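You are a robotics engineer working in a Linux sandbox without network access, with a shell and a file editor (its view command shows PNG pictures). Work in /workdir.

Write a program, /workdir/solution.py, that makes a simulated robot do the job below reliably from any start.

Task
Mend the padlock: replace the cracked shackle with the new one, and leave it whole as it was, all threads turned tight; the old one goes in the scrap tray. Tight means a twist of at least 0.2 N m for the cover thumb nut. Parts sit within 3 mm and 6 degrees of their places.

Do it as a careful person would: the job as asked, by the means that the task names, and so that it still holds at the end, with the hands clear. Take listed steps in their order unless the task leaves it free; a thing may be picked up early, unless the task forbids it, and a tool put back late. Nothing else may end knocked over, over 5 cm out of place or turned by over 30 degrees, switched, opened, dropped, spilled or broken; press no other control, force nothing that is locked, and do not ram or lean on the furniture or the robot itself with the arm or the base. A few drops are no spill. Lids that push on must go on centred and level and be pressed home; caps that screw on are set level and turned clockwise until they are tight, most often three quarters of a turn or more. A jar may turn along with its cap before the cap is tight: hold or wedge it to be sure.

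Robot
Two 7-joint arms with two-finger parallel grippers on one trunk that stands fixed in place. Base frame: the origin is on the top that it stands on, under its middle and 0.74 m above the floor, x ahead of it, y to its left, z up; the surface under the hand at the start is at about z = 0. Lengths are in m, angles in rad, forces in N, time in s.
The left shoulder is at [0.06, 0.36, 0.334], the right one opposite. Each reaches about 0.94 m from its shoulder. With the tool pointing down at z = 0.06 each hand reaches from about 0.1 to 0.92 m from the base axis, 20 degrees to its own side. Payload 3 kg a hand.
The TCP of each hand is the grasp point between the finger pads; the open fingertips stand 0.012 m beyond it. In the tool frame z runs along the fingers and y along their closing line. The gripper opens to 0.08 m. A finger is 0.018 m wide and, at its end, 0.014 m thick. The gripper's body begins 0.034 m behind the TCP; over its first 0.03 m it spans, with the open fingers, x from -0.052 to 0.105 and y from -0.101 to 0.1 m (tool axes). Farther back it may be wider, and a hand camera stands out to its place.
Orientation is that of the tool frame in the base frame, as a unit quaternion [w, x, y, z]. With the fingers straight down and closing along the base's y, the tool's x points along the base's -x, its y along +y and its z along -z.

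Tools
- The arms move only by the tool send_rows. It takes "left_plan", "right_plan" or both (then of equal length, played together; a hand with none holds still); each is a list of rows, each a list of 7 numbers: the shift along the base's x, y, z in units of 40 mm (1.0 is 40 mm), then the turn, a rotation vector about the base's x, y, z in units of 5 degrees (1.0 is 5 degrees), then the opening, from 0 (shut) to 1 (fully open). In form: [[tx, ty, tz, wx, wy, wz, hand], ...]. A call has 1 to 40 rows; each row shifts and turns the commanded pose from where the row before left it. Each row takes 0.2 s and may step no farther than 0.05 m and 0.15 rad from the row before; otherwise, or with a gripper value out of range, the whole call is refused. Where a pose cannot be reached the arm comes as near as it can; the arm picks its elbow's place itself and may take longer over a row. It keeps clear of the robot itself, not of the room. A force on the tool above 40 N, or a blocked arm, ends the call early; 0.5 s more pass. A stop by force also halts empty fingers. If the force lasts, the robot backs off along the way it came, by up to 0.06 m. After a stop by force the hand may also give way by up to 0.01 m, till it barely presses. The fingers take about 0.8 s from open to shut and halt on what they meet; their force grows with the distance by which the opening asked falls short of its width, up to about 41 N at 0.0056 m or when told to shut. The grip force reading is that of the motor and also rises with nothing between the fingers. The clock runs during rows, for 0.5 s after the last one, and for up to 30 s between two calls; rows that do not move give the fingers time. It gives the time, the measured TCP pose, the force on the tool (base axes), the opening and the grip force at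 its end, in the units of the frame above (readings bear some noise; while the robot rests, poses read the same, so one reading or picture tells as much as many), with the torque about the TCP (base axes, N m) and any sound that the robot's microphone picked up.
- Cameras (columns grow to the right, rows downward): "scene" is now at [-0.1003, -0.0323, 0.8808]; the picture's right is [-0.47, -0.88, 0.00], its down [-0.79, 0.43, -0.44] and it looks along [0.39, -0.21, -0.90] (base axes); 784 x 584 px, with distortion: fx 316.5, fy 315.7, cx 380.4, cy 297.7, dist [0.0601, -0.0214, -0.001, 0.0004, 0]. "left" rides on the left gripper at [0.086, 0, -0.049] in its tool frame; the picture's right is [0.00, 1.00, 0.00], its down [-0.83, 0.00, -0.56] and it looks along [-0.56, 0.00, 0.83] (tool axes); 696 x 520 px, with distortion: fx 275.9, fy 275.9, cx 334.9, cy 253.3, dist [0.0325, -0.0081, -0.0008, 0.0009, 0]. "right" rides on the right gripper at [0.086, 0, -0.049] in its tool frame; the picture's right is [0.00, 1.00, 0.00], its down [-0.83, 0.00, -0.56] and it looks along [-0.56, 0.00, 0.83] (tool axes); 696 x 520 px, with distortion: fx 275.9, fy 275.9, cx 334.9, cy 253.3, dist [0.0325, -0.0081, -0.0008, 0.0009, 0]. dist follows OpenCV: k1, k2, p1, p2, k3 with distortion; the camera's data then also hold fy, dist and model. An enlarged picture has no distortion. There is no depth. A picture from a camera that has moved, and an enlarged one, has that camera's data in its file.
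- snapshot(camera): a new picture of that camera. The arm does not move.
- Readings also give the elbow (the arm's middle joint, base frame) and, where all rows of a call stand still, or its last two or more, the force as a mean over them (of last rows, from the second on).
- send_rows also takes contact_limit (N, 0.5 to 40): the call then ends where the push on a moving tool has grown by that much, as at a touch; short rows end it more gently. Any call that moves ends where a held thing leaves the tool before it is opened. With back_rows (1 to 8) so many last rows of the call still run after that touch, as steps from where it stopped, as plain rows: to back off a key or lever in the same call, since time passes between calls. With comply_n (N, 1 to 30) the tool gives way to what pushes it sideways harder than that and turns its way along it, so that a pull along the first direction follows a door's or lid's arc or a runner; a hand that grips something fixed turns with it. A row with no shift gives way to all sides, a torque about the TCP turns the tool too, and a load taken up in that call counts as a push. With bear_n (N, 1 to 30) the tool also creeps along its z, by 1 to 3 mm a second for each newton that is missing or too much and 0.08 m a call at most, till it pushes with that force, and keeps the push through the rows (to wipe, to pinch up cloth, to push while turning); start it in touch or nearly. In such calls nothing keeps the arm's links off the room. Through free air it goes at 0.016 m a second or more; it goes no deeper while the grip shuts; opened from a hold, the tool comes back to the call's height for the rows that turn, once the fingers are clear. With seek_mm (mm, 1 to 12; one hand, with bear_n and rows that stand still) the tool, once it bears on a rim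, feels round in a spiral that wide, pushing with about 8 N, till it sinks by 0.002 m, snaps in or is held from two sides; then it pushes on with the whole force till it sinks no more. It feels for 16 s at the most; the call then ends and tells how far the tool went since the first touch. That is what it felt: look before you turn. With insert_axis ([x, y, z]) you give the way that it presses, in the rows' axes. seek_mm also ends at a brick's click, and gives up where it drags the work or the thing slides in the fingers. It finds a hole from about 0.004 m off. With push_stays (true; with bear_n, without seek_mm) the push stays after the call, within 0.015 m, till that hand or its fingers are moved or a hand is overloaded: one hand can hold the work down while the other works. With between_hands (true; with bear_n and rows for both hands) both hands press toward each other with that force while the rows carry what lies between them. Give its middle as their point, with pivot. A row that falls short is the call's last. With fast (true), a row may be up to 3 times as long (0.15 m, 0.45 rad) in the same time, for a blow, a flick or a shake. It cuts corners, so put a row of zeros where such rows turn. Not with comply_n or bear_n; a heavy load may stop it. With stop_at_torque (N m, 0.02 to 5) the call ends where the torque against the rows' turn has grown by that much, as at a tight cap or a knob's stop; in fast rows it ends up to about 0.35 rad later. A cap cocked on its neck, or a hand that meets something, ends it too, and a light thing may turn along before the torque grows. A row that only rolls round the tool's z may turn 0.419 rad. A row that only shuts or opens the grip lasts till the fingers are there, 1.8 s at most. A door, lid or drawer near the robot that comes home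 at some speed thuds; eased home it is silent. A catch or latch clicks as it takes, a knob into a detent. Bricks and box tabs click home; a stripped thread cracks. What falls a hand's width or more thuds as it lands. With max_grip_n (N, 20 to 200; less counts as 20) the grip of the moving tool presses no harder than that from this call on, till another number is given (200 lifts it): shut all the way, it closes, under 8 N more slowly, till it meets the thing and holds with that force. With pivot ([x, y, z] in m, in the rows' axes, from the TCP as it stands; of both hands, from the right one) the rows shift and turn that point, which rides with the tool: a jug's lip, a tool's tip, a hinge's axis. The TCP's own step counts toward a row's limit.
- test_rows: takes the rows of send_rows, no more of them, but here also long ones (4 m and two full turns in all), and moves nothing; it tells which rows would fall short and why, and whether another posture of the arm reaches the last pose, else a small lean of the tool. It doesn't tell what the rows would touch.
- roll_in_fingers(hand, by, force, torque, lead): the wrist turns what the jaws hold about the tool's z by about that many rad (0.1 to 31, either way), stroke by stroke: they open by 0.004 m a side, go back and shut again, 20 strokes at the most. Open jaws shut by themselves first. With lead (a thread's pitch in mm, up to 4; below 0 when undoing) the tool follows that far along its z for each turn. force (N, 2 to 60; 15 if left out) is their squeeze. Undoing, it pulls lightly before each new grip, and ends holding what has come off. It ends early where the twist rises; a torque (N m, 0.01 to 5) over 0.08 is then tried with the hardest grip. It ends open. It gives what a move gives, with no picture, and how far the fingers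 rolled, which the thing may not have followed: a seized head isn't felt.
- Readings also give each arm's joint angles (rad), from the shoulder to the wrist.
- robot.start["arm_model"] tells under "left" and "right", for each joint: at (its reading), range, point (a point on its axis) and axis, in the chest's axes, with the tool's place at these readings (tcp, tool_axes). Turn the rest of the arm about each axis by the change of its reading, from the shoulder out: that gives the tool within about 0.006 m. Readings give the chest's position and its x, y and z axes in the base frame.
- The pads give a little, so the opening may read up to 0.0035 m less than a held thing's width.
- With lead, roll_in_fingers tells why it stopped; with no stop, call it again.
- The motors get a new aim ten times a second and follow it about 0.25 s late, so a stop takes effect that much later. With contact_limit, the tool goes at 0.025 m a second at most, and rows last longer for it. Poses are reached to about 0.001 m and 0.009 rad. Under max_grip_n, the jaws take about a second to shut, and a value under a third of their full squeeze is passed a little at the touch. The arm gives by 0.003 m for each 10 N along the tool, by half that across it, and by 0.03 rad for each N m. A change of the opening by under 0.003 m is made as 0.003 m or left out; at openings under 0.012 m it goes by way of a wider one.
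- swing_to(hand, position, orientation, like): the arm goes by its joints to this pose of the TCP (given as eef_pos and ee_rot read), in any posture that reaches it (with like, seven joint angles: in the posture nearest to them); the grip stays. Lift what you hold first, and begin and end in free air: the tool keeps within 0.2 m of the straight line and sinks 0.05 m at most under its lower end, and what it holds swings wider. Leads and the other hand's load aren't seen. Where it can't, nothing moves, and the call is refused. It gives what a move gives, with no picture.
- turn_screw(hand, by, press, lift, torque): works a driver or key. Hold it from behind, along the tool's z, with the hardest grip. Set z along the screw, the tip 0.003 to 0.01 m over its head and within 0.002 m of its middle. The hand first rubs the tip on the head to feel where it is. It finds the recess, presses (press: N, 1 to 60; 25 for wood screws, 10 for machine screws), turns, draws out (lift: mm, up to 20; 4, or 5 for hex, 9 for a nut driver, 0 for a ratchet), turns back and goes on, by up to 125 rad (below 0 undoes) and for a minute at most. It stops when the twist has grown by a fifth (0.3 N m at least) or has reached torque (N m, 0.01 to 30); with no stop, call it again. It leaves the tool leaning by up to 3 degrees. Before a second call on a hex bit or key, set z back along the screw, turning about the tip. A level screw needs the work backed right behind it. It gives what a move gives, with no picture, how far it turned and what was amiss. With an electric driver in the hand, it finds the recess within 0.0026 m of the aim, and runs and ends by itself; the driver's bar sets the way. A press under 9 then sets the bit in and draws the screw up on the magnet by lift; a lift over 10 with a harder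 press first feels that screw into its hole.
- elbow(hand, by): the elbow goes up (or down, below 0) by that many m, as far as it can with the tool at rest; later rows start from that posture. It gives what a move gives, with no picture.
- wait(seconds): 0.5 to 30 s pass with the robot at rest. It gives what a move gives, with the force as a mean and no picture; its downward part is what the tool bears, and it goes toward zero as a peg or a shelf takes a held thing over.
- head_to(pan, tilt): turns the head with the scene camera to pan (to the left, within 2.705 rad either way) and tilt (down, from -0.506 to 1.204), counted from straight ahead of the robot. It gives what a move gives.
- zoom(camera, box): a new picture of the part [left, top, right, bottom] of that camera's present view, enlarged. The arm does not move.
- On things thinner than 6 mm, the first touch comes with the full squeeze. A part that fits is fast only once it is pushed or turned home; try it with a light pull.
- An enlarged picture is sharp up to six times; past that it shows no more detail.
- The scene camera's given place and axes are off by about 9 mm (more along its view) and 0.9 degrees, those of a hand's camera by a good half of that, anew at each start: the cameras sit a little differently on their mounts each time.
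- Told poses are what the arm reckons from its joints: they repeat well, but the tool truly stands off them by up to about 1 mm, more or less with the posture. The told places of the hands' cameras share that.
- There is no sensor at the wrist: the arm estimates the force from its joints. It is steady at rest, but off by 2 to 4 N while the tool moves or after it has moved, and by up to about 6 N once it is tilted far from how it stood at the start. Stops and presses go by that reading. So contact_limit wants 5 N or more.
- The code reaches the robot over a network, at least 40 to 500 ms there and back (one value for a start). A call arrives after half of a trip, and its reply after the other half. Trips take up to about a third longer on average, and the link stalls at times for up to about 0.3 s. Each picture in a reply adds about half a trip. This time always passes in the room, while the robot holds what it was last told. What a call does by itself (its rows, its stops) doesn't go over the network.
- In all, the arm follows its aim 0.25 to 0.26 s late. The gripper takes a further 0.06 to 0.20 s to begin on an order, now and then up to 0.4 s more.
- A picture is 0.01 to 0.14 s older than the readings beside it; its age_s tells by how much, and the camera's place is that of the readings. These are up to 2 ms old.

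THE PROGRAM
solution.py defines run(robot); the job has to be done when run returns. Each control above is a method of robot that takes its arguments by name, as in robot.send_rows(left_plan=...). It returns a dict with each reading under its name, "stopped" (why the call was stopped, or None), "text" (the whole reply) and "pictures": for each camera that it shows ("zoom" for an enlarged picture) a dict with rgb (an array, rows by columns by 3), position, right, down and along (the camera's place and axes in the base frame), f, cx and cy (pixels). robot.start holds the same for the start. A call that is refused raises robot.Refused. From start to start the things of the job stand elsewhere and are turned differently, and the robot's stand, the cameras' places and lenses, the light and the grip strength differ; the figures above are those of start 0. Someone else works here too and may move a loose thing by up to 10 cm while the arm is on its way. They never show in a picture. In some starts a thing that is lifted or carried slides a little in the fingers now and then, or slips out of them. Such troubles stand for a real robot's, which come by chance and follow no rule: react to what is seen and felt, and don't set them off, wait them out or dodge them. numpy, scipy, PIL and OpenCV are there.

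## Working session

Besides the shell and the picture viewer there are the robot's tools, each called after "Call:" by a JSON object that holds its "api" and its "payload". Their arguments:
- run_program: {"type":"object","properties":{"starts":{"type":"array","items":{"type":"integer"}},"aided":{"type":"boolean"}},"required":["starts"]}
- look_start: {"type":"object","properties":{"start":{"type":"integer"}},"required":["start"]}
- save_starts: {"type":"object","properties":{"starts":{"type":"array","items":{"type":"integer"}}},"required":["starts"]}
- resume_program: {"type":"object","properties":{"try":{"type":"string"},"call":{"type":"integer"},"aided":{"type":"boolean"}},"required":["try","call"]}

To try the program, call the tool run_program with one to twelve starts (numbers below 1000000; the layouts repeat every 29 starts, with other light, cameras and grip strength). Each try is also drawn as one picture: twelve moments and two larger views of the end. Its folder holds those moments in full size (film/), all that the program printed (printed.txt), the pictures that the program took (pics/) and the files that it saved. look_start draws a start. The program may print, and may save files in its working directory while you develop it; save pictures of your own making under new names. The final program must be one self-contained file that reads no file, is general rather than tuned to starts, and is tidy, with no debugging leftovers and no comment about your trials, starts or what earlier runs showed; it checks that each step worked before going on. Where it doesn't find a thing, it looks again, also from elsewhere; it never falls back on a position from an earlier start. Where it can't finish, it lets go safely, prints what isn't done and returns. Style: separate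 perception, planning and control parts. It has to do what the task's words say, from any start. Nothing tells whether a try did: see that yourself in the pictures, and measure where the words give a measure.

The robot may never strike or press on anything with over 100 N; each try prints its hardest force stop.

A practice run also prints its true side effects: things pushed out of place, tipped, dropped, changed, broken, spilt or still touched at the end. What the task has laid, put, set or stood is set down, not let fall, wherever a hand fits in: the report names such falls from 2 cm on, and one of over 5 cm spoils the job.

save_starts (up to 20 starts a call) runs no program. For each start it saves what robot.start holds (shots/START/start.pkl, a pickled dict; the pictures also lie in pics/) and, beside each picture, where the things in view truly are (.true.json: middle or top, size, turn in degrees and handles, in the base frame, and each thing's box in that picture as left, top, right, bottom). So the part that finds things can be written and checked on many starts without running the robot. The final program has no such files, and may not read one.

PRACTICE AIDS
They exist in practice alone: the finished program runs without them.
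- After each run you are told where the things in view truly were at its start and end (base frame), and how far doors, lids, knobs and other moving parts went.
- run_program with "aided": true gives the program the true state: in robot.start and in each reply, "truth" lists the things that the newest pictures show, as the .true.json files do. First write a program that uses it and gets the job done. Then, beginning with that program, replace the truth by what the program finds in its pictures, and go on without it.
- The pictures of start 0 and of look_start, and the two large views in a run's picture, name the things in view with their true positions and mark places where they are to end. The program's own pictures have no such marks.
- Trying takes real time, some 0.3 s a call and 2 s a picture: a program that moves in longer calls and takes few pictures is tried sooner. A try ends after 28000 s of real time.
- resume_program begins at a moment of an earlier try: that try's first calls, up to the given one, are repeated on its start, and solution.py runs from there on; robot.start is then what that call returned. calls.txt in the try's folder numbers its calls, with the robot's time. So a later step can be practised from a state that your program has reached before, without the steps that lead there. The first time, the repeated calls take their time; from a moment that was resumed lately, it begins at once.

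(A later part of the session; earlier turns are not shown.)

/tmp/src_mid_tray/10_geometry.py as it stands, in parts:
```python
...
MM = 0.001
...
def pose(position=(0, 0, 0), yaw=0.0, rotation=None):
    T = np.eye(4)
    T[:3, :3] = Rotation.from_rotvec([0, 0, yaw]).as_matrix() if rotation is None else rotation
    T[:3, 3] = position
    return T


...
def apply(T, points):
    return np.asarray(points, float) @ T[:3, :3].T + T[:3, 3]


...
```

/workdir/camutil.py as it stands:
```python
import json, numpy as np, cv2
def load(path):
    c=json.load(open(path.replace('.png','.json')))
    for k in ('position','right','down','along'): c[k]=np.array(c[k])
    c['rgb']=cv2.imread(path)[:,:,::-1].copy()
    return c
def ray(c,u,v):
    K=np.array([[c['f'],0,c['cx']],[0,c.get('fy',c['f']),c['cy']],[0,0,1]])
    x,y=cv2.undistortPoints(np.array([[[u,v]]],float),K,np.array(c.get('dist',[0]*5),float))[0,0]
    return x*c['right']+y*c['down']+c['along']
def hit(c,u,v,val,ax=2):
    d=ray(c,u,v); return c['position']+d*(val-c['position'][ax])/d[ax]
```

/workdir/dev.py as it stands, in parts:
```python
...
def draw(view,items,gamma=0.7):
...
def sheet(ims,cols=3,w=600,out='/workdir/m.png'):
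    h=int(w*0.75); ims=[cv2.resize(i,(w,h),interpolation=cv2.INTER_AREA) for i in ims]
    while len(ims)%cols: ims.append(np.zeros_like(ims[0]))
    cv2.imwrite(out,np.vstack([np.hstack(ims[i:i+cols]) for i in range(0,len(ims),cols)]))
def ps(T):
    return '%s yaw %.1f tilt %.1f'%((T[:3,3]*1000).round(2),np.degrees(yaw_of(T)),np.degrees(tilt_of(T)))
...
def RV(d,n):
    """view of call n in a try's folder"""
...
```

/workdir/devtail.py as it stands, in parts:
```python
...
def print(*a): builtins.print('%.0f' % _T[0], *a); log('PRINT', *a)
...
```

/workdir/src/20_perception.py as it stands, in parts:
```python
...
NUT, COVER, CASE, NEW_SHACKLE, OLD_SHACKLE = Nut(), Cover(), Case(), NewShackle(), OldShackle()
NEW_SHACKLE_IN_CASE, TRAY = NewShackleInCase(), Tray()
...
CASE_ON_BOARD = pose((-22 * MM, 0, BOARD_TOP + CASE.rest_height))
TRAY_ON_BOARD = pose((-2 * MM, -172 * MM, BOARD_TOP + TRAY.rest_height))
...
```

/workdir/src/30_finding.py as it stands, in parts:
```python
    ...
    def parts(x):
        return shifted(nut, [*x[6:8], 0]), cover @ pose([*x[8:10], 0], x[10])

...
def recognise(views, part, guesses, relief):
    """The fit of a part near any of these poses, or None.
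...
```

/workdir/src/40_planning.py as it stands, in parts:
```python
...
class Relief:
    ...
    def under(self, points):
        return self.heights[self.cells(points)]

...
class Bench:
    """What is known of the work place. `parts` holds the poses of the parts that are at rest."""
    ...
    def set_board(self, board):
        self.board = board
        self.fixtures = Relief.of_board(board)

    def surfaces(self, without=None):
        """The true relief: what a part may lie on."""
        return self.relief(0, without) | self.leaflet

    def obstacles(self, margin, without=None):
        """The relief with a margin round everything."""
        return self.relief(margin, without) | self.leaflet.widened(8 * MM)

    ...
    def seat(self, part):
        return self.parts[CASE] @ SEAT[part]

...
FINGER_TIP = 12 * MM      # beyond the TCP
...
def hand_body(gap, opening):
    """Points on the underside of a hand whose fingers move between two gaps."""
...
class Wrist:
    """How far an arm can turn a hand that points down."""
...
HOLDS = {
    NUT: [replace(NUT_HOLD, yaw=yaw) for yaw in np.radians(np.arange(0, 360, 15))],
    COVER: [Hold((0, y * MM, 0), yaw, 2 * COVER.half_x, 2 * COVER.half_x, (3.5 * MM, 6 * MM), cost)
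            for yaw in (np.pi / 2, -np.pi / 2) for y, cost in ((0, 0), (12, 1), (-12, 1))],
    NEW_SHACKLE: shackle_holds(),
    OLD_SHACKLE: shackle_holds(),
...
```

Call:
{"api": "run_program", "payload": {"starts": [0,3,4,6,10,15,16,19,21,24,27,28], "aided": true}}

```text
start 0: the program ran to its end; ended at 655 s after 451 calls; force stops 0; side effects: none; picture: runs/020_start0/film.png
truly, at the start (base frame, m): new shackle middle [0.256, 0.155, 0.016], turned 31.0 degrees; padlock cover middle [0.158, -0.03, 0.031], turned -90.0 degrees; cover thumb nut middle [0.147, -0.03, 0.042], turned -90.0 degrees; cracked shackle middle [0.183, -0.03, 0.021], turned -90.0 degrees; mend scrap top [0.178, -0.202, 0.015], turned -90.0 degrees; padlock leaflet middle [0.467, -0.029, 0.133], turned -88.0 degrees; scrap tray middle [0.178, -0.202, 0.023], turned -90.0 degrees
truly, at the end (base frame, m): new shackle middle [0.183, -0.03, 0.021], turned -90.0 degrees; padlock cover middle [0.159, -0.03, 0.031], turned -91.0 degrees; cover thumb nut middle [0.147, -0.03, 0.041], turned -98.0 degrees; cracked shackle middle [0.178, -0.204, 0.02], turned -180.0 degrees; mend scrap top [0.178, -0.202, 0.015], turned -90.0 degrees
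267 Trying again: the cover slipped out of the fingers.
416 Trying again: the cover slipped out of the fingers.
625 The thumb nut is down and bore 0.52 N m.
654 The padlock is mended.

start 3: the program ran to its end; ended at 784 s after 474 calls; force stops 0; side effects: none; picture: runs/020_start3/film.png
truly, at the start (base frame, m): new shackle middle [0.255, 0.122, 0.018], turned -68.0 degrees; padlock cover middle [0.158, -0.03, 0.031], turned -90.0 degrees; cover thumb nut middle [0.147, -0.03, 0.042], turned -90.0 degrees; cracked shackle middle [0.183, -0.03, 0.021], turned -90.0 degrees; mend scrap top [0.178, -0.202, 0.015], turned -90.0 degrees; padlock leaflet middle [0.443, -0.114, 0.133], turned -88.0 degrees; scrap tray middle [0.178, -0.202, 0.023], turned -90.0 degrees
truly, at the end (base frame, m): new shackle middle [0.183, -0.03, 0.021], turned -90.0 degrees; padlock cover middle [0.158, -0.029, 0.031], turned -92.0 degrees; cover thumb nut middle [0.147, -0.03, 0.041], turned -122.0 degrees; cracked shackle middle [0.178, -0.203, 0.02], turned -180.0 degrees; mend scrap top [0.178, -0.202, 0.015], turned -90.0 degrees; padlock leaflet middle [0.443, -0.114, 0.133], turned -88.0 degrees
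749 The thumb nut is down and bore 0.43 N m.
784 The padlock is mended.

start 4: the program ran to its end; ended at 715 s after 415 calls; force stops 0; side effects: none; picture: runs/020_start4/film.png
truly, at the start (base frame, m): new shackle middle [0.107, 0.138, 0.016], turned -35.0 degrees; padlock cover middle [0.158, -0.03, 0.031], turned -90.0 degrees; cover thumb nut middle [0.147, -0.03, 0.042], turned -90.0 degrees; cracked shackle middle [0.183, -0.03, 0.021], turned -90.0 degrees; mend scrap top [0.178, -0.202, 0.015], turned -90.0 degrees; padlock leaflet middle [0.452, 0.028, 0.133], turned -81.0 degrees; scrap tray middle [0.178, -0.202, 0.023], turned -90.0 degrees
truly, at the end (base frame, m): new shackle middle [0.183, -0.03, 0.021], turned -90.0 degrees; padlock cover middle [0.159, -0.03, 0.031], turned -91.0 degrees; cover thumb nut middle [0.147, -0.03, 0.041], turned -180.0 degrees; cracked shackle middle [0.179, -0.203, 0.02], turned 180.0 degrees; mend scrap top [0.178, -0.202, 0.015], turned -90.0 degrees
680 The thumb nut is down and bore 0.36 N m.
715 The padlock is mended.

start 6: the program ran to its end; ended at 447 s after 309 calls; force stops 0; side effects: none; picture: runs/020_start6/film.png
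truly, at the start (base frame, m): new shackle middle [0.159, 0.149, 0.02], turned -144.0 degrees; padlock cover middle [0.158, -0.03, 0.031], turned -90.0 degrees; cover thumb nut middle [0.147, -0.03, 0.042], turned -90.0 degrees; cracked shackle middle [0.183, -0.03, 0.021], turned -90.0 degrees; mend scrap top [0.178, -0.202, 0.015], turned -90.0 degrees; padlock leaflet middle [0.464, -0.009, 0.133], turned -74.0 degrees
truly, at the end (base frame, m): new shackle middle [0.183, -0.029, 0.021], turned -90.0 degrees; padlock cover middle [0.194, 0.037, 0.024], turned -77.0 degrees; cover thumb nut middle [0.153, 0.059, 0.018], turned -73.0 degrees; cracked shackle middle [0.177, -0.203, 0.02], turned -180.0 degrees; mend scrap top [0.178, -0.202, 0.015], turned -90.0 degrees; padlock repair board middle [0.18, -0.03, 0.01], turned -90.0 degrees; padlock case middle [0.159, -0.029, 0.028], turned -90.0 degrees; scrap tray middle [0.178, -0.202, 0.023], turned -90.0 degrees; padlock leaflet middle [0.464, -0.009, 0.133], turned -74.0 degrees
423 Trying again: the cover slipped out of the fingers.
444 Stopping: neither hand can grip the cover where it lies.
446 Not done: put the cover on; screw the thumb nut on tight; see that the cracked shackle is still in the tray; take the hands away.

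start 10: the program ran to its end; ended at 663 s after 477 calls; force stops 0; side effects: none; picture: runs/020_start10/film.png
truly, at the start (base frame, m): new shackle middle [0.216, 0.148, 0.02], turned 71.0 degrees; padlock cover middle [0.158, -0.03, 0.031], turned -90.0 degrees; cover thumb nut middle [0.147, -0.03, 0.042], turned -90.0 degrees; cracked shackle middle [0.183, -0.03, 0.021], turned -90.0 degrees; mend scrap top [0.178, -0.202, 0.015], turned -90.0 degrees; padlock leaflet middle [0.428, -0.119, 0.133], turned -93.0 degrees; scrap tray middle [0.178, -0.202, 0.023], turned -90.0 degrees
truly, at the end (base frame, m): new shackle middle [0.183, -0.03, 0.021], turned -90.0 degrees; padlock cover middle [0.158, -0.03, 0.031], turned -92.0 degrees; cover thumb nut middle [0.147, -0.03, 0.041], turned -170.0 degrees; cracked shackle middle [0.179, -0.204, 0.02], turned 180.0 degrees; mend scrap top [0.178, -0.202, 0.015], turned -90.0 degrees; padlock leaflet middle [0.428, -0.119, 0.133], turned -93.0 degrees
649 The thumb nut is down and bore 0.49 N m.
663 The padlock is mended.

start 15: the program ran to its end; ended at 626 s after 441 calls; force stops 0; side effects: none; picture: runs/020_start15/film.png
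truly, at the start (base frame, m): new shackle middle [0.204, 0.109, 0.021], turned 28.0 degrees; padlock cover middle [0.158, -0.03, 0.031], turned -90.0 degrees; cover thumb nut middle [0.147, -0.03, 0.042], turned -90.0 degrees; cracked shackle middle [0.183, -0.03, 0.021], turned -90.0 degrees; mend scrap top [0.178, -0.202, 0.015], turned -90.0 degrees; padlock leaflet middle [0.451, -0.038, 0.133], turned -92.0 degrees
truly, at the end (base frame, m): new shackle middle [0.183, -0.03, 0.021], turned -90.0 degrees; padlock cover middle [0.158, -0.031, 0.031], turned -91.0 degrees; cover thumb nut middle [0.147, -0.03, 0.041], turned 173.0 degrees; cracked shackle middle [0.178, -0.204, 0.02], turned 179.0 degrees; mend scrap top [0.178, -0.202, 0.015], turned -90.0 degrees
595 The thumb nut is down and bore 0.42 N m.
626 The padlock is mended.

start 16: the program ran to its end; ended at 768 s after 595 calls; force stops 1, the hardest at 40 N; side effects: none; picture: runs/020_start16/film.png
truly, at the start (base frame, m): new shackle middle [0.26, 0.125, 0.016], turned 1.0 degrees; padlock cover middle [0.158, -0.03, 0.031], turned -90.0 degrees; cover thumb nut middle [0.147, -0.03, 0.042], turned -90.0 degrees; cracked shackle middle [0.183, -0.03, 0.021], turned -90.0 degrees; mend scrap top [0.178, -0.202, 0.015], turned -90.0 degrees; padlock leaflet middle [0.442, 0.095, 0.133], turned -99.0 degrees
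truly, at the end (base frame, m): new shackle middle [0.183, -0.03, 0.021], turned -90.0 degrees; padlock cover middle [0.158, -0.031, 0.031], turned -91.0 degrees; cover thumb nut middle [0.147, -0.03, 0.041], turned 93.0 degrees; cracked shackle middle [0.179, -0.204, 0.02], turned 180.0 degrees; mend scrap top [0.178, -0.202, 0.015], turned -90.0 degrees
460 Trying again: the thumb nut has not taken its thread.
742 The thumb nut is down and bore 0.30 N m.
768 The padlock is mended.

start 19: the program ran to its end; ended at 699 s after 546 calls; force stops 0; side effects: none; picture: runs/020_start19/film.png
truly, at the start (base frame, m): new shackle middle [0.156, 0.129, 0.025], turned -108.0 degrees; padlock cover middle [0.158, -0.03, 0.031], turned -90.0 degrees; cover thumb nut middle [0.147, -0.03, 0.042], turned -90.0 degrees; cracked shackle middle [0.183, -0.03, 0.021], turned -90.0 degrees; mend scrap top [0.178, -0.202, 0.015], turned -90.0 degrees; padlock leaflet middle [0.415, -0.143, 0.133], turned -95.0 degrees
truly, at the end (base frame, m): new shackle middle [0.184, -0.03, 0.021], turned -90.0 degrees; padlock cover middle [0.159, -0.03, 0.031], turned -91.0 degrees; cover thumb nut middle [0.147, -0.03, 0.041], turned -17.0 degrees; cracked shackle middle [0.179, -0.204, 0.02], turned 180.0 degrees; mend scrap top [0.178, -0.202, 0.015], turned -90.0 degrees; padlock leaflet middle [0.415, -0.143, 0.133], turned -95.0 degrees
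673 The thumb nut is down and bore 0.36 N m.
699 The padlock is mended.

start 21: the program ran to its end; ended at 482 s after 387 calls; force stops 5, the hardest at 68 N; side effects: none; picture: runs/020_start21/film.png
truly, at the start (base frame, m): new shackle middle [0.277, 0.111, 0.014], turned 1.0 degrees; padlock cover middle [0.158, -0.03, 0.031], turned -90.0 degrees; cover thumb nut middle [0.147, -0.03, 0.042], turned -90.0 degrees; cracked shackle middle [0.183, -0.03, 0.021], turned -90.0 degrees; mend scrap top [0.178, -0.202, 0.015], turned -90.0 degrees; padlock leaflet middle [0.458, -0.009, 0.133], turned -81.0 degrees; scrap tray middle [0.178, -0.202, 0.023], turned -90.0 degrees
truly, at the end (base frame, m): new shackle middle [0.273, 0.12, 0.013], turned -6.0 degrees; padlock cover middle [0.254, -0.089, 0.015], turned -120.0 degrees; cover thumb nut middle [0.154, 0.059, 0.018], turned -9.0 degrees; cracked shackle middle [0.178, -0.203, 0.02], turned 180.0 degrees; mend scrap top [0.178, -0.202, 0.015], turned -90.0 degrees; padlock case middle [0.158, -0.029, 0.028], turned -90.0 degrees; padlock repair board middle [0.18, -0.03, 0.01], turned -90.0 degrees; padlock leaflet middle [0.458, -0.009, 0.133], turned -81.0 degrees; scrap tray middle [0.178, -0.202, 0.023], turned -90.0 degrees
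317 Trying again: the fingers did not close on the new shackle.
333 Trying again: the fingers did not close on the new shackle.
349 Trying again: the fingers did not close on the new shackle.
365 Trying again: the fingers did not close on the new shackle.
396 Trying again: the fingers did not close on the new shackle.
412 Trying again: the fingers did not close on the new shackle.
430 Trying again: the fingers did not close on the new shackle.
444 Trying again: the fingers did not close on the new shackle.
458 Trying again: the right arm was stopped on its way.
463 Trying again: the right arm was stopped on its way.
468 Trying again: the right arm was stopped on its way.
472 Trying again: the right arm was stopped on its way.
477 Trying again: the right arm was stopped on its way.
479 Stopping: the new shackle did not get to its place.
482 Not done: put the new shackle in; put the cover on; screw the thumb nut on tight; see that the cracked shackle is still in the tray; take the hands away.

start 24: the program ran to its end; ended at 680 s after 498 calls; force stops 0; side effects: none; picture: runs/020_start24/film.png
truly, at the start (base frame, m): new shackle middle [0.163, 0.147, 0.021], turned 143.0 degrees; padlock cover middle [0.158, -0.03, 0.031], turned -90.0 degrees; cover thumb nut middle [0.147, -0.03, 0.042], turned -90.0 degrees; cracked shackle middle [0.183, -0.03, 0.021], turned -90.0 degrees; mend scrap top [0.178, -0.202, 0.015], turned -90.0 degrees; padlock leaflet middle [0.425, 0.073, 0.133], turned -96.0 degrees
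truly, at the end (base frame, m): new shackle middle [0.183, -0.03, 0.021], turned -89.0 degrees; padlock cover middle [0.158, -0.03, 0.031], turned -92.0 degrees; cover thumb nut middle [0.147, -0.03, 0.041], turned 62.0 degrees; cracked shackle middle [0.178, -0.203, 0.02], turned 179.0 degrees; mend scrap top [0.178, -0.202, 0.015], turned -90.0 degrees
649 The thumb nut is down and bore 0.45 N m.
680 The padlock is mended.

start 27: the program ran to its end; ended at 708 s after 460 calls; force stops 0; side effects: none; picture: runs/020_start27/film.png
truly, at the start (base frame, m): new shackle middle [0.194, 0.189, 0.019], turned -143.0 degrees; padlock cover middle [0.158, -0.03, 0.031], turned -90.0 degrees; cover thumb nut middle [0.147, -0.03, 0.042], turned -90.0 degrees; cracked shackle middle [0.183, -0.03, 0.021], turned -90.0 degrees; mend scrap top [0.178, -0.202, 0.015], turned -90.0 degrees; padlock leaflet middle [0.424, -0.01, 0.133], turned -83.0 degrees; scrap tray middle [0.178, -0.202, 0.023], turned -90.0 degrees
truly, at the end (base frame, m): new shackle middle [0.183, -0.03, 0.021], turned -90.0 degrees; padlock cover middle [0.158, -0.031, 0.031], turned -91.0 degrees; cover thumb nut middle [0.147, -0.03, 0.041], turned 123.0 degrees; cracked shackle middle [0.178, -0.205, 0.02], turned -180.0 degrees; mend scrap top [0.177, -0.202, 0.015], turned -90.0 degrees
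673 The thumb nut is down and bore 0.33 N m.
708 The padlock is mended.

start 28: the program ran to its end; ended at 926 s after 525 calls; force stops 0; side effects: none; picture: runs/020_start28/film.png
truly, at the start (base frame, m): new shackle middle [0.136, 0.098, 0.02], turned -51.0 degrees; padlock cover middle [0.158, -0.03, 0.031], turned -90.0 degrees; cover thumb nut middle [0.147, -0.03, 0.042], turned -90.0 degrees; cracked shackle middle [0.183, -0.03, 0.021], turned -90.0 degrees; mend scrap top [0.178, -0.202, 0.015], turned -90.0 degrees; padlock leaflet middle [0.432, -0.116, 0.133], turned -97.0 degrees
truly, at the end (base frame, m): new shackle middle [0.183, -0.03, 0.021], turned -90.0 degrees; padlock cover middle [0.159, -0.03, 0.031], turned -91.0 degrees; cover thumb nut middle [0.147, -0.03, 0.041], turned -100.0 degrees; cracked shackle middle [0.177, -0.204, 0.02], turned 179.0 degrees; mend scrap top [0.178, -0.202, 0.015], turned -90.0 degrees; padlock leaflet middle [0.432, -0.116, 0.133], turned -97.0 degrees
888 The thumb nut is down and bore 0.47 N m.
926 The padlock is mended.
```

```bash
cd /workdir && awk '$1>385' runs/020_start6/log.txt | cut -c1-210
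```

```text
 385.8    . 265 r 3  (200.8 -29.7 46.9) yaw 0.1 tilt 0.3 F [-1.3, -0.4, -0.7] Mz -0.08 gap 0.0529 43.1 q7 75  
 385.8    # 266 zoom {'camera': 'right', 'box': [150, 144, 523, 423]}
 385.8       TRUTH new shackle [0.185, -0.03, 0.038] -90.0 0
 385.8 fit_leaning new shackle 1 views (201.3 -29.4 38.9) yaw 0.6 tilt 0.7 sup 0.75
 385.8 follow_part (201.7 -29.4 38.3) yaw 0.3 tilt 0.4 sup 0.76 
 385.8 review_load IN HAND True seen (0.9 0.3 -8.6) yaw 0.1 tilt 0.2 | held (0.7 0.0 -8.9) yaw 0.0 tilt 0.0
 387.3    . 267 r 1  (199.6 -29.8 46.5) yaw 0.1 tilt 0.4 F [-1.1, -0.9, -0.9] Mz -0.05 gap 0.0529 42.7 q7 74  
 388.2    . 268 r 1  (201.4 -28.6 47.5) yaw 0.1 tilt 0.5 F [-0.5, 0.4, -0.9] Mz -0.08 gap 0.0529 43.1 q7 75  
 389.1    . 269 r 1  (201.6 -29.2 46.5) yaw 0.1 tilt 0.5 F [0.7, 0.3, -1.1] Mz -0.07 gap 0.0529 42.9 q7 74  
 393.7    . 270 r 19 {'contact_limit': 6} (200.9 -29.3 29.7) yaw 0.1 tilt 0.2 F [0.6, 1.0, -1.3] Mz -0.11 gap 0.0529 42.6 q7 76 stopped in row 19 (right hand): the force on the tool changed by as much as was as
 393.7 sink True goal (200.8 -29.2 27.9) yaw 0.1 off [ 0.1 -0.1  1.8]
 395.0    . 271 r 3 {'contact_limit': 6} (199.1 -29.0 29.6) yaw 0.1 tilt 0.3 F [0.5, 0.9, 0.3] Mz -0.01 gap 0.0529 43.3 q7 76  
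 396.1    . 272 r 1  (199.1 -29.0 29.5) yaw 0.1 tilt 0.3 F [0.2, 1.0, 0.3] Mz -0.01 gap 0.0641 0.1 q7 76  
 397.4    . 273 r 3  (199.3 -29.8 74.7) yaw 0.1 tilt 0.2 F [0.0, 0.0, 0.0] Mz -0.2 gap 0.0641 0.1 q7 71  
 397.4 fit_in True
 399.2    . 275 r 4  (227.9 -28.6 91.0) yaw 0.1 tilt 0.3 F [-2.2, 0.1, -1.0] Mz -0.16 gap 0.0799 0.1 q7 64  
 399.2    # 276 zoom {'camera': 'right', 'box': [133, 0, 538, 302]}
 399.2       TRUTH new shackle [0.183, -0.029, 0.021] -90.0 0
 399.2 measure_lock (158.2 -29.3 27.0) yaw 0.1 tilt 0.0
 399.2 examine new shackle 1 views (199.2 -28.8 21.0) yaw 0.2 tilt 0.0 sup 0.81 flat
 399.2 locate === new shackle (199.2 -28.8 21.0) yaw 0.2 tilt 0.0 sup 0.81 flat
 401.3    . 278 r 4  (293.7 47.3 84.6) yaw 0.2 tilt 0.2 F [0.1, 0.6, 0.9] Mz -0.14 gap 0.0799 0.0 q7 65  
 401.3    # 279 zoom {'camera': 'right', 'box': [138, 0, 534, 295]}
 401.3 fit_leaning cover 1 views (248.8 46.9 18.3) yaw 30.0 tilt 1.5 sup 0.97
 401.3 recognise cover -> (248.4 46.7 19.0) yaw 30.6 tilt 0.0 sup 0.96 flat 
 401.3 examine cover 1 views (248.4 46.7 19.0) yaw 30.6 tilt 0.0 sup 0.96 flat
 401.3 locate === cover (248.4 46.7 19.0) yaw 30.6 tilt 0.0 sup 0.96 flat
 401.3 plan_grips cover ['[0. 0. 0.] w56 0.00 (248.4 46.7 25.0) yaw 120.6', '[ 0. 12.  0.] w56 1.00 (242.3 57.0 25.0) yaw 120.6']
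 406.6    . 281 r 20  (247.6 46.3 70.0) yaw 120.7 tilt 0.1 F [-0.5, 0.4, 0.0] Mz -0.1 gap 0.07 0.1 q7 -36  
 406.6    # 282 zoom {'camera': 'right', 'box': [208, 164, 458, 351]}
 406.6 fit_leaning cover 2 views (248.1 46.7 19.5) yaw 30.4 tilt 0.8 sup 0.96
 406.6 recognise cover -> (248.1 46.7 19.0) yaw 30.3 tilt 0.0 sup 0.86 flat 
 406.6 examine cover 2 views (248.1 46.7 19.0) yaw 30.3 tilt 0.0 sup 0.86 flat
 408.1    . 283 r 1  (248.0 47.2 70.0) yaw 120.1 tilt 0.1 F [-0.9, 0.9, 0.8] Mz -0.13 gap 0.07 0.0 q7 -35  
 409.1    . 284 r 1  (248.1 46.3 69.8) yaw 120.7 tilt 0.1 F [-0.4, 0.9, 1.2] Mz -0.24 gap 0.07 0.1 q7 -36  
 410.0    . 285 r 1  (248.2 47.2 69.9) yaw 120.1 tilt 0.4 F [-0.3, 0.1, 0.7] Mz -0.15 gap 0.07 0.0 q7 -35  
 412.5    . 286 r 9 {'contact_limit': 6} (248.3 46.0 36.8) yaw 120.1 tilt 0.5 F [-0.5, -0.4, 1.0] Mz -0.11 gap 0.07 0.1 q7 -29  
 415.6    . 287 r 12 {'contact_limit': 6} (248.8 47.4 25.1) yaw 120.5 tilt 0.3 F [0.3, 1.1, 0.7] Mz -0.15 gap 0.07 0.1 q7 -29  
 415.6 sink True goal (248.1 46.7 25.0) yaw 120.3 off [0.7 0.7 0.1]
 417.4    . 288 r 2  (248.5 47.1 25.1) yaw 120.5 tilt 0.5 F [0.3, 0.2, 0.5] Mz -0.12 gap 0.0554 42.9 q7 -29  
 417.4    # 289 zoom {'camera': 'right', 'box': [187, 216, 483, 438]}
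 417.4 fit_leaning cover 1 views (247.9 47.0 19.0) yaw 30.5 tilt 0.5 sup 0.96
 417.4 follow_part (247.9 47.0 19.0) yaw 30.5 tilt 0.5 sup 0.96 
 417.4 review_load IN HAND True seen (0.3 0.5 -6.1) yaw -90.0 tilt 1.0 | held (-0.2 0.0 -6.1) yaw -90.0 tilt 0.0
 419.6    . 290 r 5 {'contact_limit': 12} (248.5 47.7 33.0) yaw 120.5 tilt 0.1 F [1.0, 0.0, -2.3] Mz -0.35 gap 0.0554 42.9 q7 -29  
 419.6    # 291 zoom {'camera': 'right', 'box': [189, 217, 484, 438]}
 419.6       TRUTH padlock cover [0.249, 0.047, 0.023] -60.0 1
 419.6 fit_leaning cover 1 views (248.0 47.6 26.9) yaw 30.4 tilt 1.1 sup 0.96
 419.6 follow_part (248.0 47.7 26.9) yaw 30.5 tilt 1.1 sup 0.96 
 419.6 review_load IN HAND True seen (0.3 0.5 -6.1) yaw -90.0 tilt 1.0 | held (-0.2 0.0 -6.1) yaw -90.0 tilt 0.0
 422.7    . 293 r 11  (176.8 34.7 70.4) yaw 96.5 tilt 0.4 F [-1.1, 0.9, -0.1] Mz -0.09 gap 0.0085 0.1 q7 -6 stopped in row 9 (right hand): the held thing left the tool; the commanded pose is now the measured on
 422.7 PRINT Trying again: the cover slipped out of the fingers.
 424.0    . 294 r 1  (177.0 34.8 70.5) yaw 96.6 tilt 0.3 F [-0.8, 0.7, 0.0] Mz -0.12 gap 0.018 0.1 q7 -6  
 425.1    . 295 r 2  (177.2 34.7 90.0) yaw 96.6 tilt 0.2 F [1.2, -0.3, -0.8] Mz -0.15 gap 0.018 0.1 q7 -11  
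 426.9    . 297 r 4  (171.5 78.5 100.8) yaw 96.6 tilt 0.0 F [-1.2, 0.0, -0.8] Mz -0.14 gap 0.0796 0.0 q7 -8  
 426.9    # 298 zoom {'camera': 'right', 'box': [137, 0, 535, 297]}
 426.9       TRUTH padlock cover [0.194, 0.037, 0.024] -77.0 16
 426.9 fit_leaning cover 1 views (174.8 35.1 29.9) yaw 3.7 tilt 4.8 sup 0.03
 426.9 recognise cover -> None 
 426.9 examine cover 1 views None
 426.9    # 299 zoom {'camera': 'right', 'box': [59, 0, 612, 412]}
 426.9 search_part cover ['0.84 (193.8 38.6 23.0) yaw 15.0', '0.66 (197.8 11.6 23.0) yaw 5.0', '0.64 (168.8 34.6 23.0) yaw -180.0']
 426.9 fit_leaning cover 1 views (194.9 38.6 26.4) yaw 12.9 tilt 15.6 sup 0.97
 426.9 recognise cover -> (194.9 38.6 26.4) yaw 12.9 tilt 15.6 sup 0.97 
 426.9 locate === cover (194.9 38.6 26.4) yaw 12.9 tilt 15.6 sup 0.97
 426.9 plan_grips cover []
 431.1    . 301 r 11  (194.9 0.6 150.3) yaw 44.7 tilt 0.3 F [-1.1, 0.3, -0.5] Mz -0.15 gap 0.0796 0.1 q7 17  
 435.8    . 302 r 20  (459.8 -480.2 319.4) yaw 0.1 tilt 0.1 F [-1.0, -0.4, 0.8] Mz -0.05 gap 0.0796 0.1 q7 -12  
 435.8    # 303 snapshot {'camera': 'scene'}
 435.8 fit_leaning scrap tray 1 views (179.4 -202.8 35.0) yaw 0.0 tilt 0.0 sup 0.84
 435.8 recognise scrap tray -> (179.4 -202.8 35.0) yaw 0.0 tilt 0.0 sup 0.84 flat 
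 435.8 note_tray True (177.9 -202.9 35.0) yaw -0.1 tilt 0.0
 442.3    . 304 l 27  (195.4 -0.1 151.2) yaw -44.9 tilt 0.1 F [-0.5, 1.0, -0.7] Mz 0.04 gap 0.0799 0.2 q7 30  
 443.9    . 306 l 3  (225.8 7.1 92.2) yaw -45.2 tilt 0.1 F [-0.9, 0.6, -0.3] Mz -0.04 gap 0.0799 0.0 q7 13  
 443.9    # 307 zoom {'camera': 'left', 'box': [133, 0, 533, 298]}
 443.9 fit_leaning cover 1 views (194.9 38.0 27.8) yaw 12.3 tilt 16.4 sup 0.96
 443.9 recognise cover -> (194.9 38.0 27.8) yaw 12.3 tilt 16.4 sup 0.96 
 443.9 examine cover 1 views (194.9 38.0 27.8) yaw 12.3 tilt 16.4 sup 0.96
 443.9 locate === cover (194.9 38.0 27.8) yaw 12.3 tilt 16.4 sup 0.96
 443.9 plan_grips cover []
 443.9 PRINT Stopping: neither hand can grip the cover where it lies.
 445.3    . 308 l 1  (225.7 7.0 92.2) yaw -45.3 tilt 0.1 F [-0.8, 0.7, -0.4] Mz -0.04 gap 0.0799 0.1 q7 13  
 446.4    . 309 l 2  (225.7 7.0 92.2) yaw -45.3 tilt 0.1 F [-0.9, 0.8, -0.4] Mz -0.04 gap 0.0799 0.0 q7 13  
 446.4 PRINT Not done: put the cover on; screw the thumb nut on tight; see that the cracked shackle is still in the tray; take the hands away.
```

View /workdir/runs/020_start6/film.png

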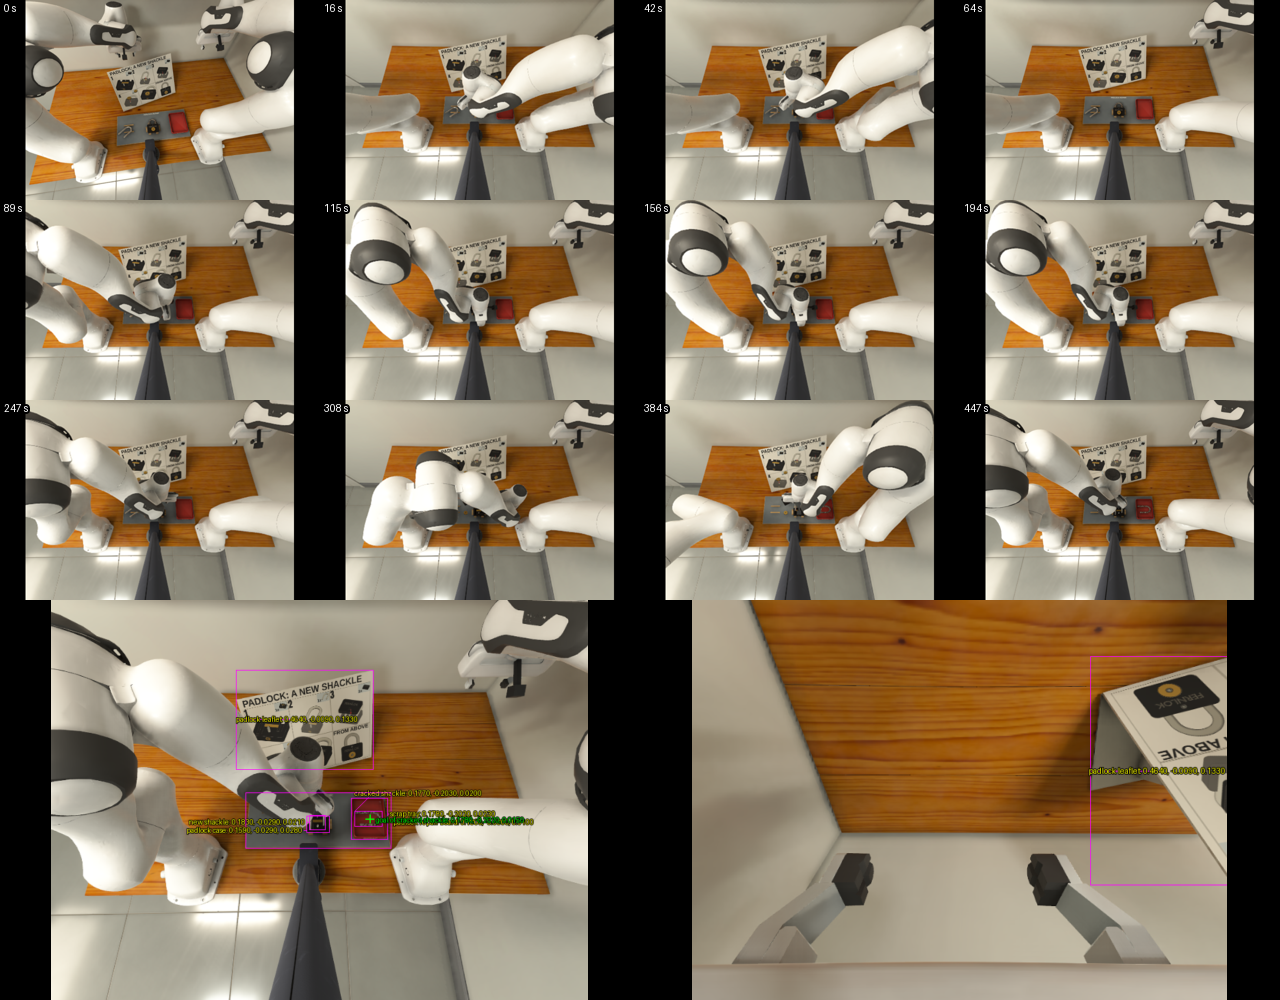

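```bash
cd /workdir && cat > /tmp/t13.py <<'E'
import sys; sys.path.insert(0,'/workdir')
from dev import *
import pickle
d=pickle.load(open('/workdir/shots/0/start.pkl','rb')); WL,WR=Wrist(d['arm_model']['left']),Wrist(d['arm_model']['right'])
v=RV('020_start6',307)
B=Bench(); B.set_board(pose((0.18,-0.03,0))); B.parts[CASE]=B.board@CASE_ON_BOARD; B.parts[TRAY]=B.board@TRAY_ON_BOARD
B.parts[NEW_SHACKLE]=B.seat(NEW_SHACKLE); B.parts[NUT]=pose((.153,.059,.024))
f=recognise([v],COVER,[pose((.195,.038,.027),.2)],B.surfaces(COVER)); print(ps(f.pose),f.pose[:3,2])
for m in (2,1):
  O=B.obstacles(m*MM,COVER)
  for h in HOLDS[COVER][:3]:
    pinch=f.pose@pose(h.point,h.yaw); across=pinch[:3,1]; lowest=pinch[2,3]-abs(across[2])*h.span/2
    hand=pose([*pinch[:2,3],lowest+FINGER_TIP-h.depths[1]],np.arctan2(-across[0],across[1]))
    P=apply(hand,hand_body(h.width,h.width+8*MM)); c=P[:,2]-O.under(P); print(h.point,ps(hand),c.min(),P[np.argmin(c)])
sheet([draw(v,[(COVER,f.pose)]),draw(RV('020_start6',299),[(COVER,f.pose)])],2,800)
E
python3 /tmp/t13.py; grep -B8 -A25 "slipped" runs/020_start0/log.txt | cut -c1-170
```

```text
[194.91  37.97  27.77] yaw 12.3 tilt 16.3 [0.24992223 0.12916524 0.95961201]
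(0, 0.0, 0) [194.91  37.97  26.15] yaw 102.3 tilt 0.0 0.00314528207775883 [0.16945899 0.02322399 0.01414528]
(0, 0.012, 0) [192.13  49.61  25.3 ] yaw 102.3 tilt 0.0 -0.010699037338667974 [0.16340547 0.04994435 0.01330096]
(0, -0.012, 0) [197.68  26.32  26.99] yaw 102.3 tilt 0.0 -0.012010399533994496 [0.16930342 0.01094275 0.0149896 ]
(0, 0.0, 0) [194.91  37.97  26.15] yaw 102.3 tilt 0.0 0.00314528207775883 [0.16945899 0.02322399 0.01414528]
(0, 0.012, 0) [192.13  49.61  25.3 ] yaw 102.3 tilt 0.0 -0.010699037338667974 [0.16340547 0.04994435 0.01330096]
(0, -0.012, 0) [197.68  26.32  26.99] yaw 102.3 tilt 0.0 -0.012010399533994496 [0.16930342 0.01094275 0.0149896 ]
 261.9    . 170 l 5 {'contact_limit': 12} (158.6 -29.9 48.3) yaw -90.0 tilt 0.1 F [2.7, -0.3, -2.1] Mz 0.02 gap 0.0556 40.3 q7 -31  
 261.9    # 171 zoom {'camera': 'left', 'box': [145, 222, 492, 482]}
 261.9       TRUTH padlock cover [0.158, -0.029, 0.039] -90.0 0
 261.9 fit_leaning cover 1 views (158.6 -30.4 42.7) yaw 0.1 tilt 0.1 sup 0.95
 261.9 follow_part (158.6 -30.4 42.7) yaw 0.0 tilt 0.2 sup 0.95 
 261.9 review_load IN HAND True seen (0.5 -0.0 -5.6) yaw 90.0 tilt 0.3 | held (0.2 0.0 -5.6) yaw 90.0 tilt 0.0
 261.9 plan_places 30 ['(260.4 40.9 19.0) yaw -0.1', '(248.5 35.0 19.0) yaw 29.9', '(260.2 -95.8 19.0) yaw -0.1']
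 266.6    . 173 l 13  (260.3 41.2 58.1) yaw -90.2 tilt 0.2 F [1.8, -0.9, 1.8] Mz 0.17 gap 0.0114 0.1 q7 -49 stopped in row 11 (left hand): the held thing left the tool; t
 266.6 PRINT Trying again: the cover slipped out of the fingers.
 267.9    . 174 l 1  (260.6 41.5 58.3) yaw -90.0 tilt 0.3 F [1.5, -0.9, 2.3] Mz 0.18 gap 0.0211 0.2 q7 -49  
 269.0    . 175 l 2  (260.8 41.4 89.8) yaw -90.0 tilt 0.2 F [0.9, -0.5, -0.4] Mz 0.04 gap 0.0211 0.1 q7 -39  
 270.5    . 177 l 3  (259.3 -4.3 84.6) yaw -90.0 tilt 0.4 F [0.1, 0.0, 0.9] Mz 0.1 gap 0.0796 0.0 q7 -39  
 270.5    # 178 zoom {'camera': 'left', 'box': [120, 0, 533, 308]}
 270.5       TRUTH padlock cover [0.263, 0.043, 0.015] -90.0 0
 270.5 fit_leaning cover 1 views (263.1 42.6 18.8) yaw -0.2 tilt 0.5 sup 0.96
 270.5 recognise cover -> (263.1 42.7 19.0) yaw -0.1 tilt 0.0 sup 0.96 flat 
 270.5 examine cover 1 views (263.1 42.7 19.0) yaw -0.1 tilt 0.0 sup 0.96 flat
 270.5 locate === cover (263.1 42.7 19.0) yaw -0.1 tilt 0.0 sup 0.96 flat
 273.0    . 180 l 6  (182.7 -75.3 91.2) yaw -90.0 tilt 0.1 F [2.5, -1.0, 1.7] Mz 0.08 gap 0.0796 0.1 q7 -26  
 273.0    # 181 zoom {'camera': 'left', 'box': [114, 0, 533, 312]}
 273.0 measure_lock (158.8 -29.6 27.0) yaw -0.0 tilt 0.0
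 273.0 examine cracked shackle 1 views (200.0 -29.6 21.0) yaw -0.0 tilt 0.0 sup 1.00 flat
 273.0 locate === cracked shackle (200.0 -29.6 21.0) yaw -0.0 tilt 0.0 sup 1.00 flat
 273.0 plan_grips cracked shackle ['[-1.  0.  0.] w54 0.00 (199.0 -29.6 29.5) yaw -0.0', '[-1.  0.  0.] w54 0.40 (199.0 -29.6 29.5) yaw 180.0', '[22.  0.  0.] w10 2.90 (2
 276.9    . 183 l 13  (200.2 -29.2 74.5) yaw 0.1 tilt 0.3 F [-0.6, 0.7, 1.9] Mz -0.01 gap 0.0676 0.1 q7 50  
 276.9    # 184 zoom {'camera': 'left', 'box': [145, 91, 497, 354]}
 276.9 measure_lock (158.7 -29.9 27.0) yaw -0.0 tilt 0.0
 276.9 examine cracked shackle 2 views (199.9 -29.9 21.0) yaw -0.0 tilt 0.0 sup 1.00 flat
 278.2    . 185 l 1  (198.0 -30.1 74.3) yaw -0.1 tilt 0.3 F [1.2, -2.3, 1.1] Mz 0.28 gap 0.0676 0.1 q7 50  
 279.1    . 186 l 1  (199.9 -30.1 74.6) yaw -0.0 tilt 0.4 F [1.1, -0.3, 0.4] Mz 0.14 gap 0.0676 0.1 q7 50  
 280.0    . 187 l 1  (198.8 -30.2 74.4) yaw -0.1 tilt 0.4 F [2.8, 0.1, 0.0] Mz 0.17 gap 0.0676 0.0 q7 50  
 282.5    . 188 l 9 {'contact_limit': 6} (198.7 -29.7 41.5) yaw 0.0 tilt 0.5 F [-1.1, -0.2, 1.5] Mz 0.15 gap 0.0676 0.1 q7 42  
 285.8    . 189 l 13 {'contact_limit': 6} (198.9 -30.4 30.1) yaw -0.1 tilt 0.3 F [0.7, -0.2, 1.6] Mz 0.1 gap 0.0676 0.1 q7 39  
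 285.8 sink True goal (198.9 -29.9 29.5) yaw -0.0 off [-0.  -0.5  0.6]
--
 411.8 review_load IN HAND True seen (0.8 -0.1 -6.4) yaw -89.4 tilt 0.2 | held (0.8 0.0 -6.5) yaw -90.0 tilt 0.0
 413.9    . 288 r 5 {'contact_limit': 12} (263.5 42.1 33.0) yaw 89.9 tilt 0.0 F [-0.6, 1.4, -3.0] Mz 0.17 gap 0.0554 40.6 q7 -12  
 413.9    # 289 zoom {'camera': 'right', 'box': [168, 213, 480, 446]}
 413.9       TRUTH padlock cover [0.264, 0.043, 0.023] -90.0 0
 413.9 fit_leaning cover 1 views (263.5 42.9 26.7) yaw 0.5 tilt 0.2 sup 0.96
 413.9 follow_part (263.6 42.9 26.6) yaw 0.5 tilt 0.2 sup 0.96 
 413.9 review_load IN HAND True seen (0.8 -0.1 -6.4) yaw -89.4 tilt 0.2 | held (0.8 0.0 -6.5) yaw -90.0 tilt 0.0
 416.1    . 291 r 11  (262.9 42.0 71.0) yaw 89.8 tilt 0.2 F [-1.5, 3.1, 1.3] Mz 0.11 gap 0.0 29.0 q7 -16 stopped in row 4 (right hand): the held thing left the tool; the 
 416.1 PRINT Trying again: the cover slipped out of the fingers.
 417.3    . 292 r 1  (262.9 42.1 71.0) yaw 89.8 tilt 0.2 F [-1.0, 2.9, 1.4] Mz 0.11 gap 0.0099 0.1 q7 -15  
 418.4    . 293 r 2  (263.1 42.2 89.7) yaw 89.8 tilt 0.3 F [0.1, 0.7, -0.6] Mz -0.02 gap 0.0099 0.1 q7 -18  
 419.9    . 295 r 3  (262.5 88.1 84.4) yaw 89.9 tilt 0.2 F [-0.9, 1.7, -0.2] Mz -0.01 gap 0.0796 0.0 q7 -14  
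 419.9    # 296 zoom {'camera': 'right', 'box': [126, 0, 522, 295]}
 419.9       TRUTH padlock cover [0.264, 0.041, 0.015] -90.0 0
 419.9 fit_leaning cover 1 views (263.7 41.8 18.7) yaw 0.4 tilt 0.7 sup 0.97
 419.9 recognise cover -> (263.7 41.7 19.0) yaw 0.4 tilt 0.0 sup 0.97 flat 
 419.9 examine cover 1 views (263.7 41.7 19.0) yaw 0.4 tilt 0.0 sup 0.97 flat
 419.9 locate === cover (263.7 41.7 19.0) yaw 0.4 tilt 0.0 sup 0.97 flat
 419.9 plan_grips cover ['[0. 0. 0.] w56 0.00 (263.7 41.7 25.0) yaw 90.4', '[ 0. 12.  0.] w56 1.00 (263.6 53.7 25.0) yaw 90.4', '[  0. -12.   0.] w56 1.00 (263.7 29.7 25.
 421.8    . 298 r 3  (264.0 41.3 70.8) yaw 90.4 tilt 0.2 F [0.7, 0.4, 0.3] Mz -0.09 gap 0.0697 0.1 q7 -16  
 421.8    # 299 zoom {'camera': 'right', 'box': [199, 158, 457, 350]}
 421.8 fit_leaning cover 2 views (263.7 41.7 19.1) yaw 0.4 tilt 0.4 sup 0.95
 421.8 recognise cover -> (263.7 41.7 19.0) yaw 0.4 tilt 0.0 sup 0.95 flat 
 421.8 examine cover 2 views (263.7 41.7 19.0) yaw 0.4 tilt 0.0 sup 0.95 flat
 423.1    . 300 r 1  (263.8 41.4 69.7) yaw 90.4 tilt 0.2 F [0.3, 0.5, 0.5] Mz 0.08 gap 0.0697 0.0 q7 -16  
 424.0    . 301 r 1  (263.8 41.5 69.8) yaw 90.4 tilt 0.4 F [-0.1, -0.1, 0.3] Mz 0.03 gap 0.0697 0.0 q7 -16  
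 426.5    . 302 r 9 {'contact_limit': 6} (264.1 42.1 37.8) yaw 90.4 tilt 0.2 F [-0.2, 0.4, 0.1] Mz 0.2 gap 0.0697 0.1 q7 -12  
 429.8    . 303 r 13 {'contact_limit': 6} (263.4 41.6 24.7) yaw 90.4 tilt 0.2 F [0.1, 0.7, -2.1] Mz 0.11 gap 0.0697 0.1 q7 -11  
 429.8 sink True goal (263.7 41.7 25.0) yaw 90.4 off [-0.3 -0.1 -0.3]
 431.8    . 304 r 2  (263.4 41.5 24.8) yaw 90.4 tilt 0.1 F [-0.4, 1.1, -2.0] Mz 0.14 gap 0.0556 40.8 q7 -11  
 431.8    # 305 zoom {'camera': 'right', 'box': [167, 212, 481, 447]}
 431.8       TRUTH padlock cover [0.263, 0.041, 0.015] -90.0 0
 431.8 fit_leaning cover 1 views (263.5 41.7 19.3) yaw 0.5 tilt 0.2 sup 0.96
 431.8 follow_part (263.5 41.7 19.3) yaw 0.5 tilt 0.2 sup 0.96 
```

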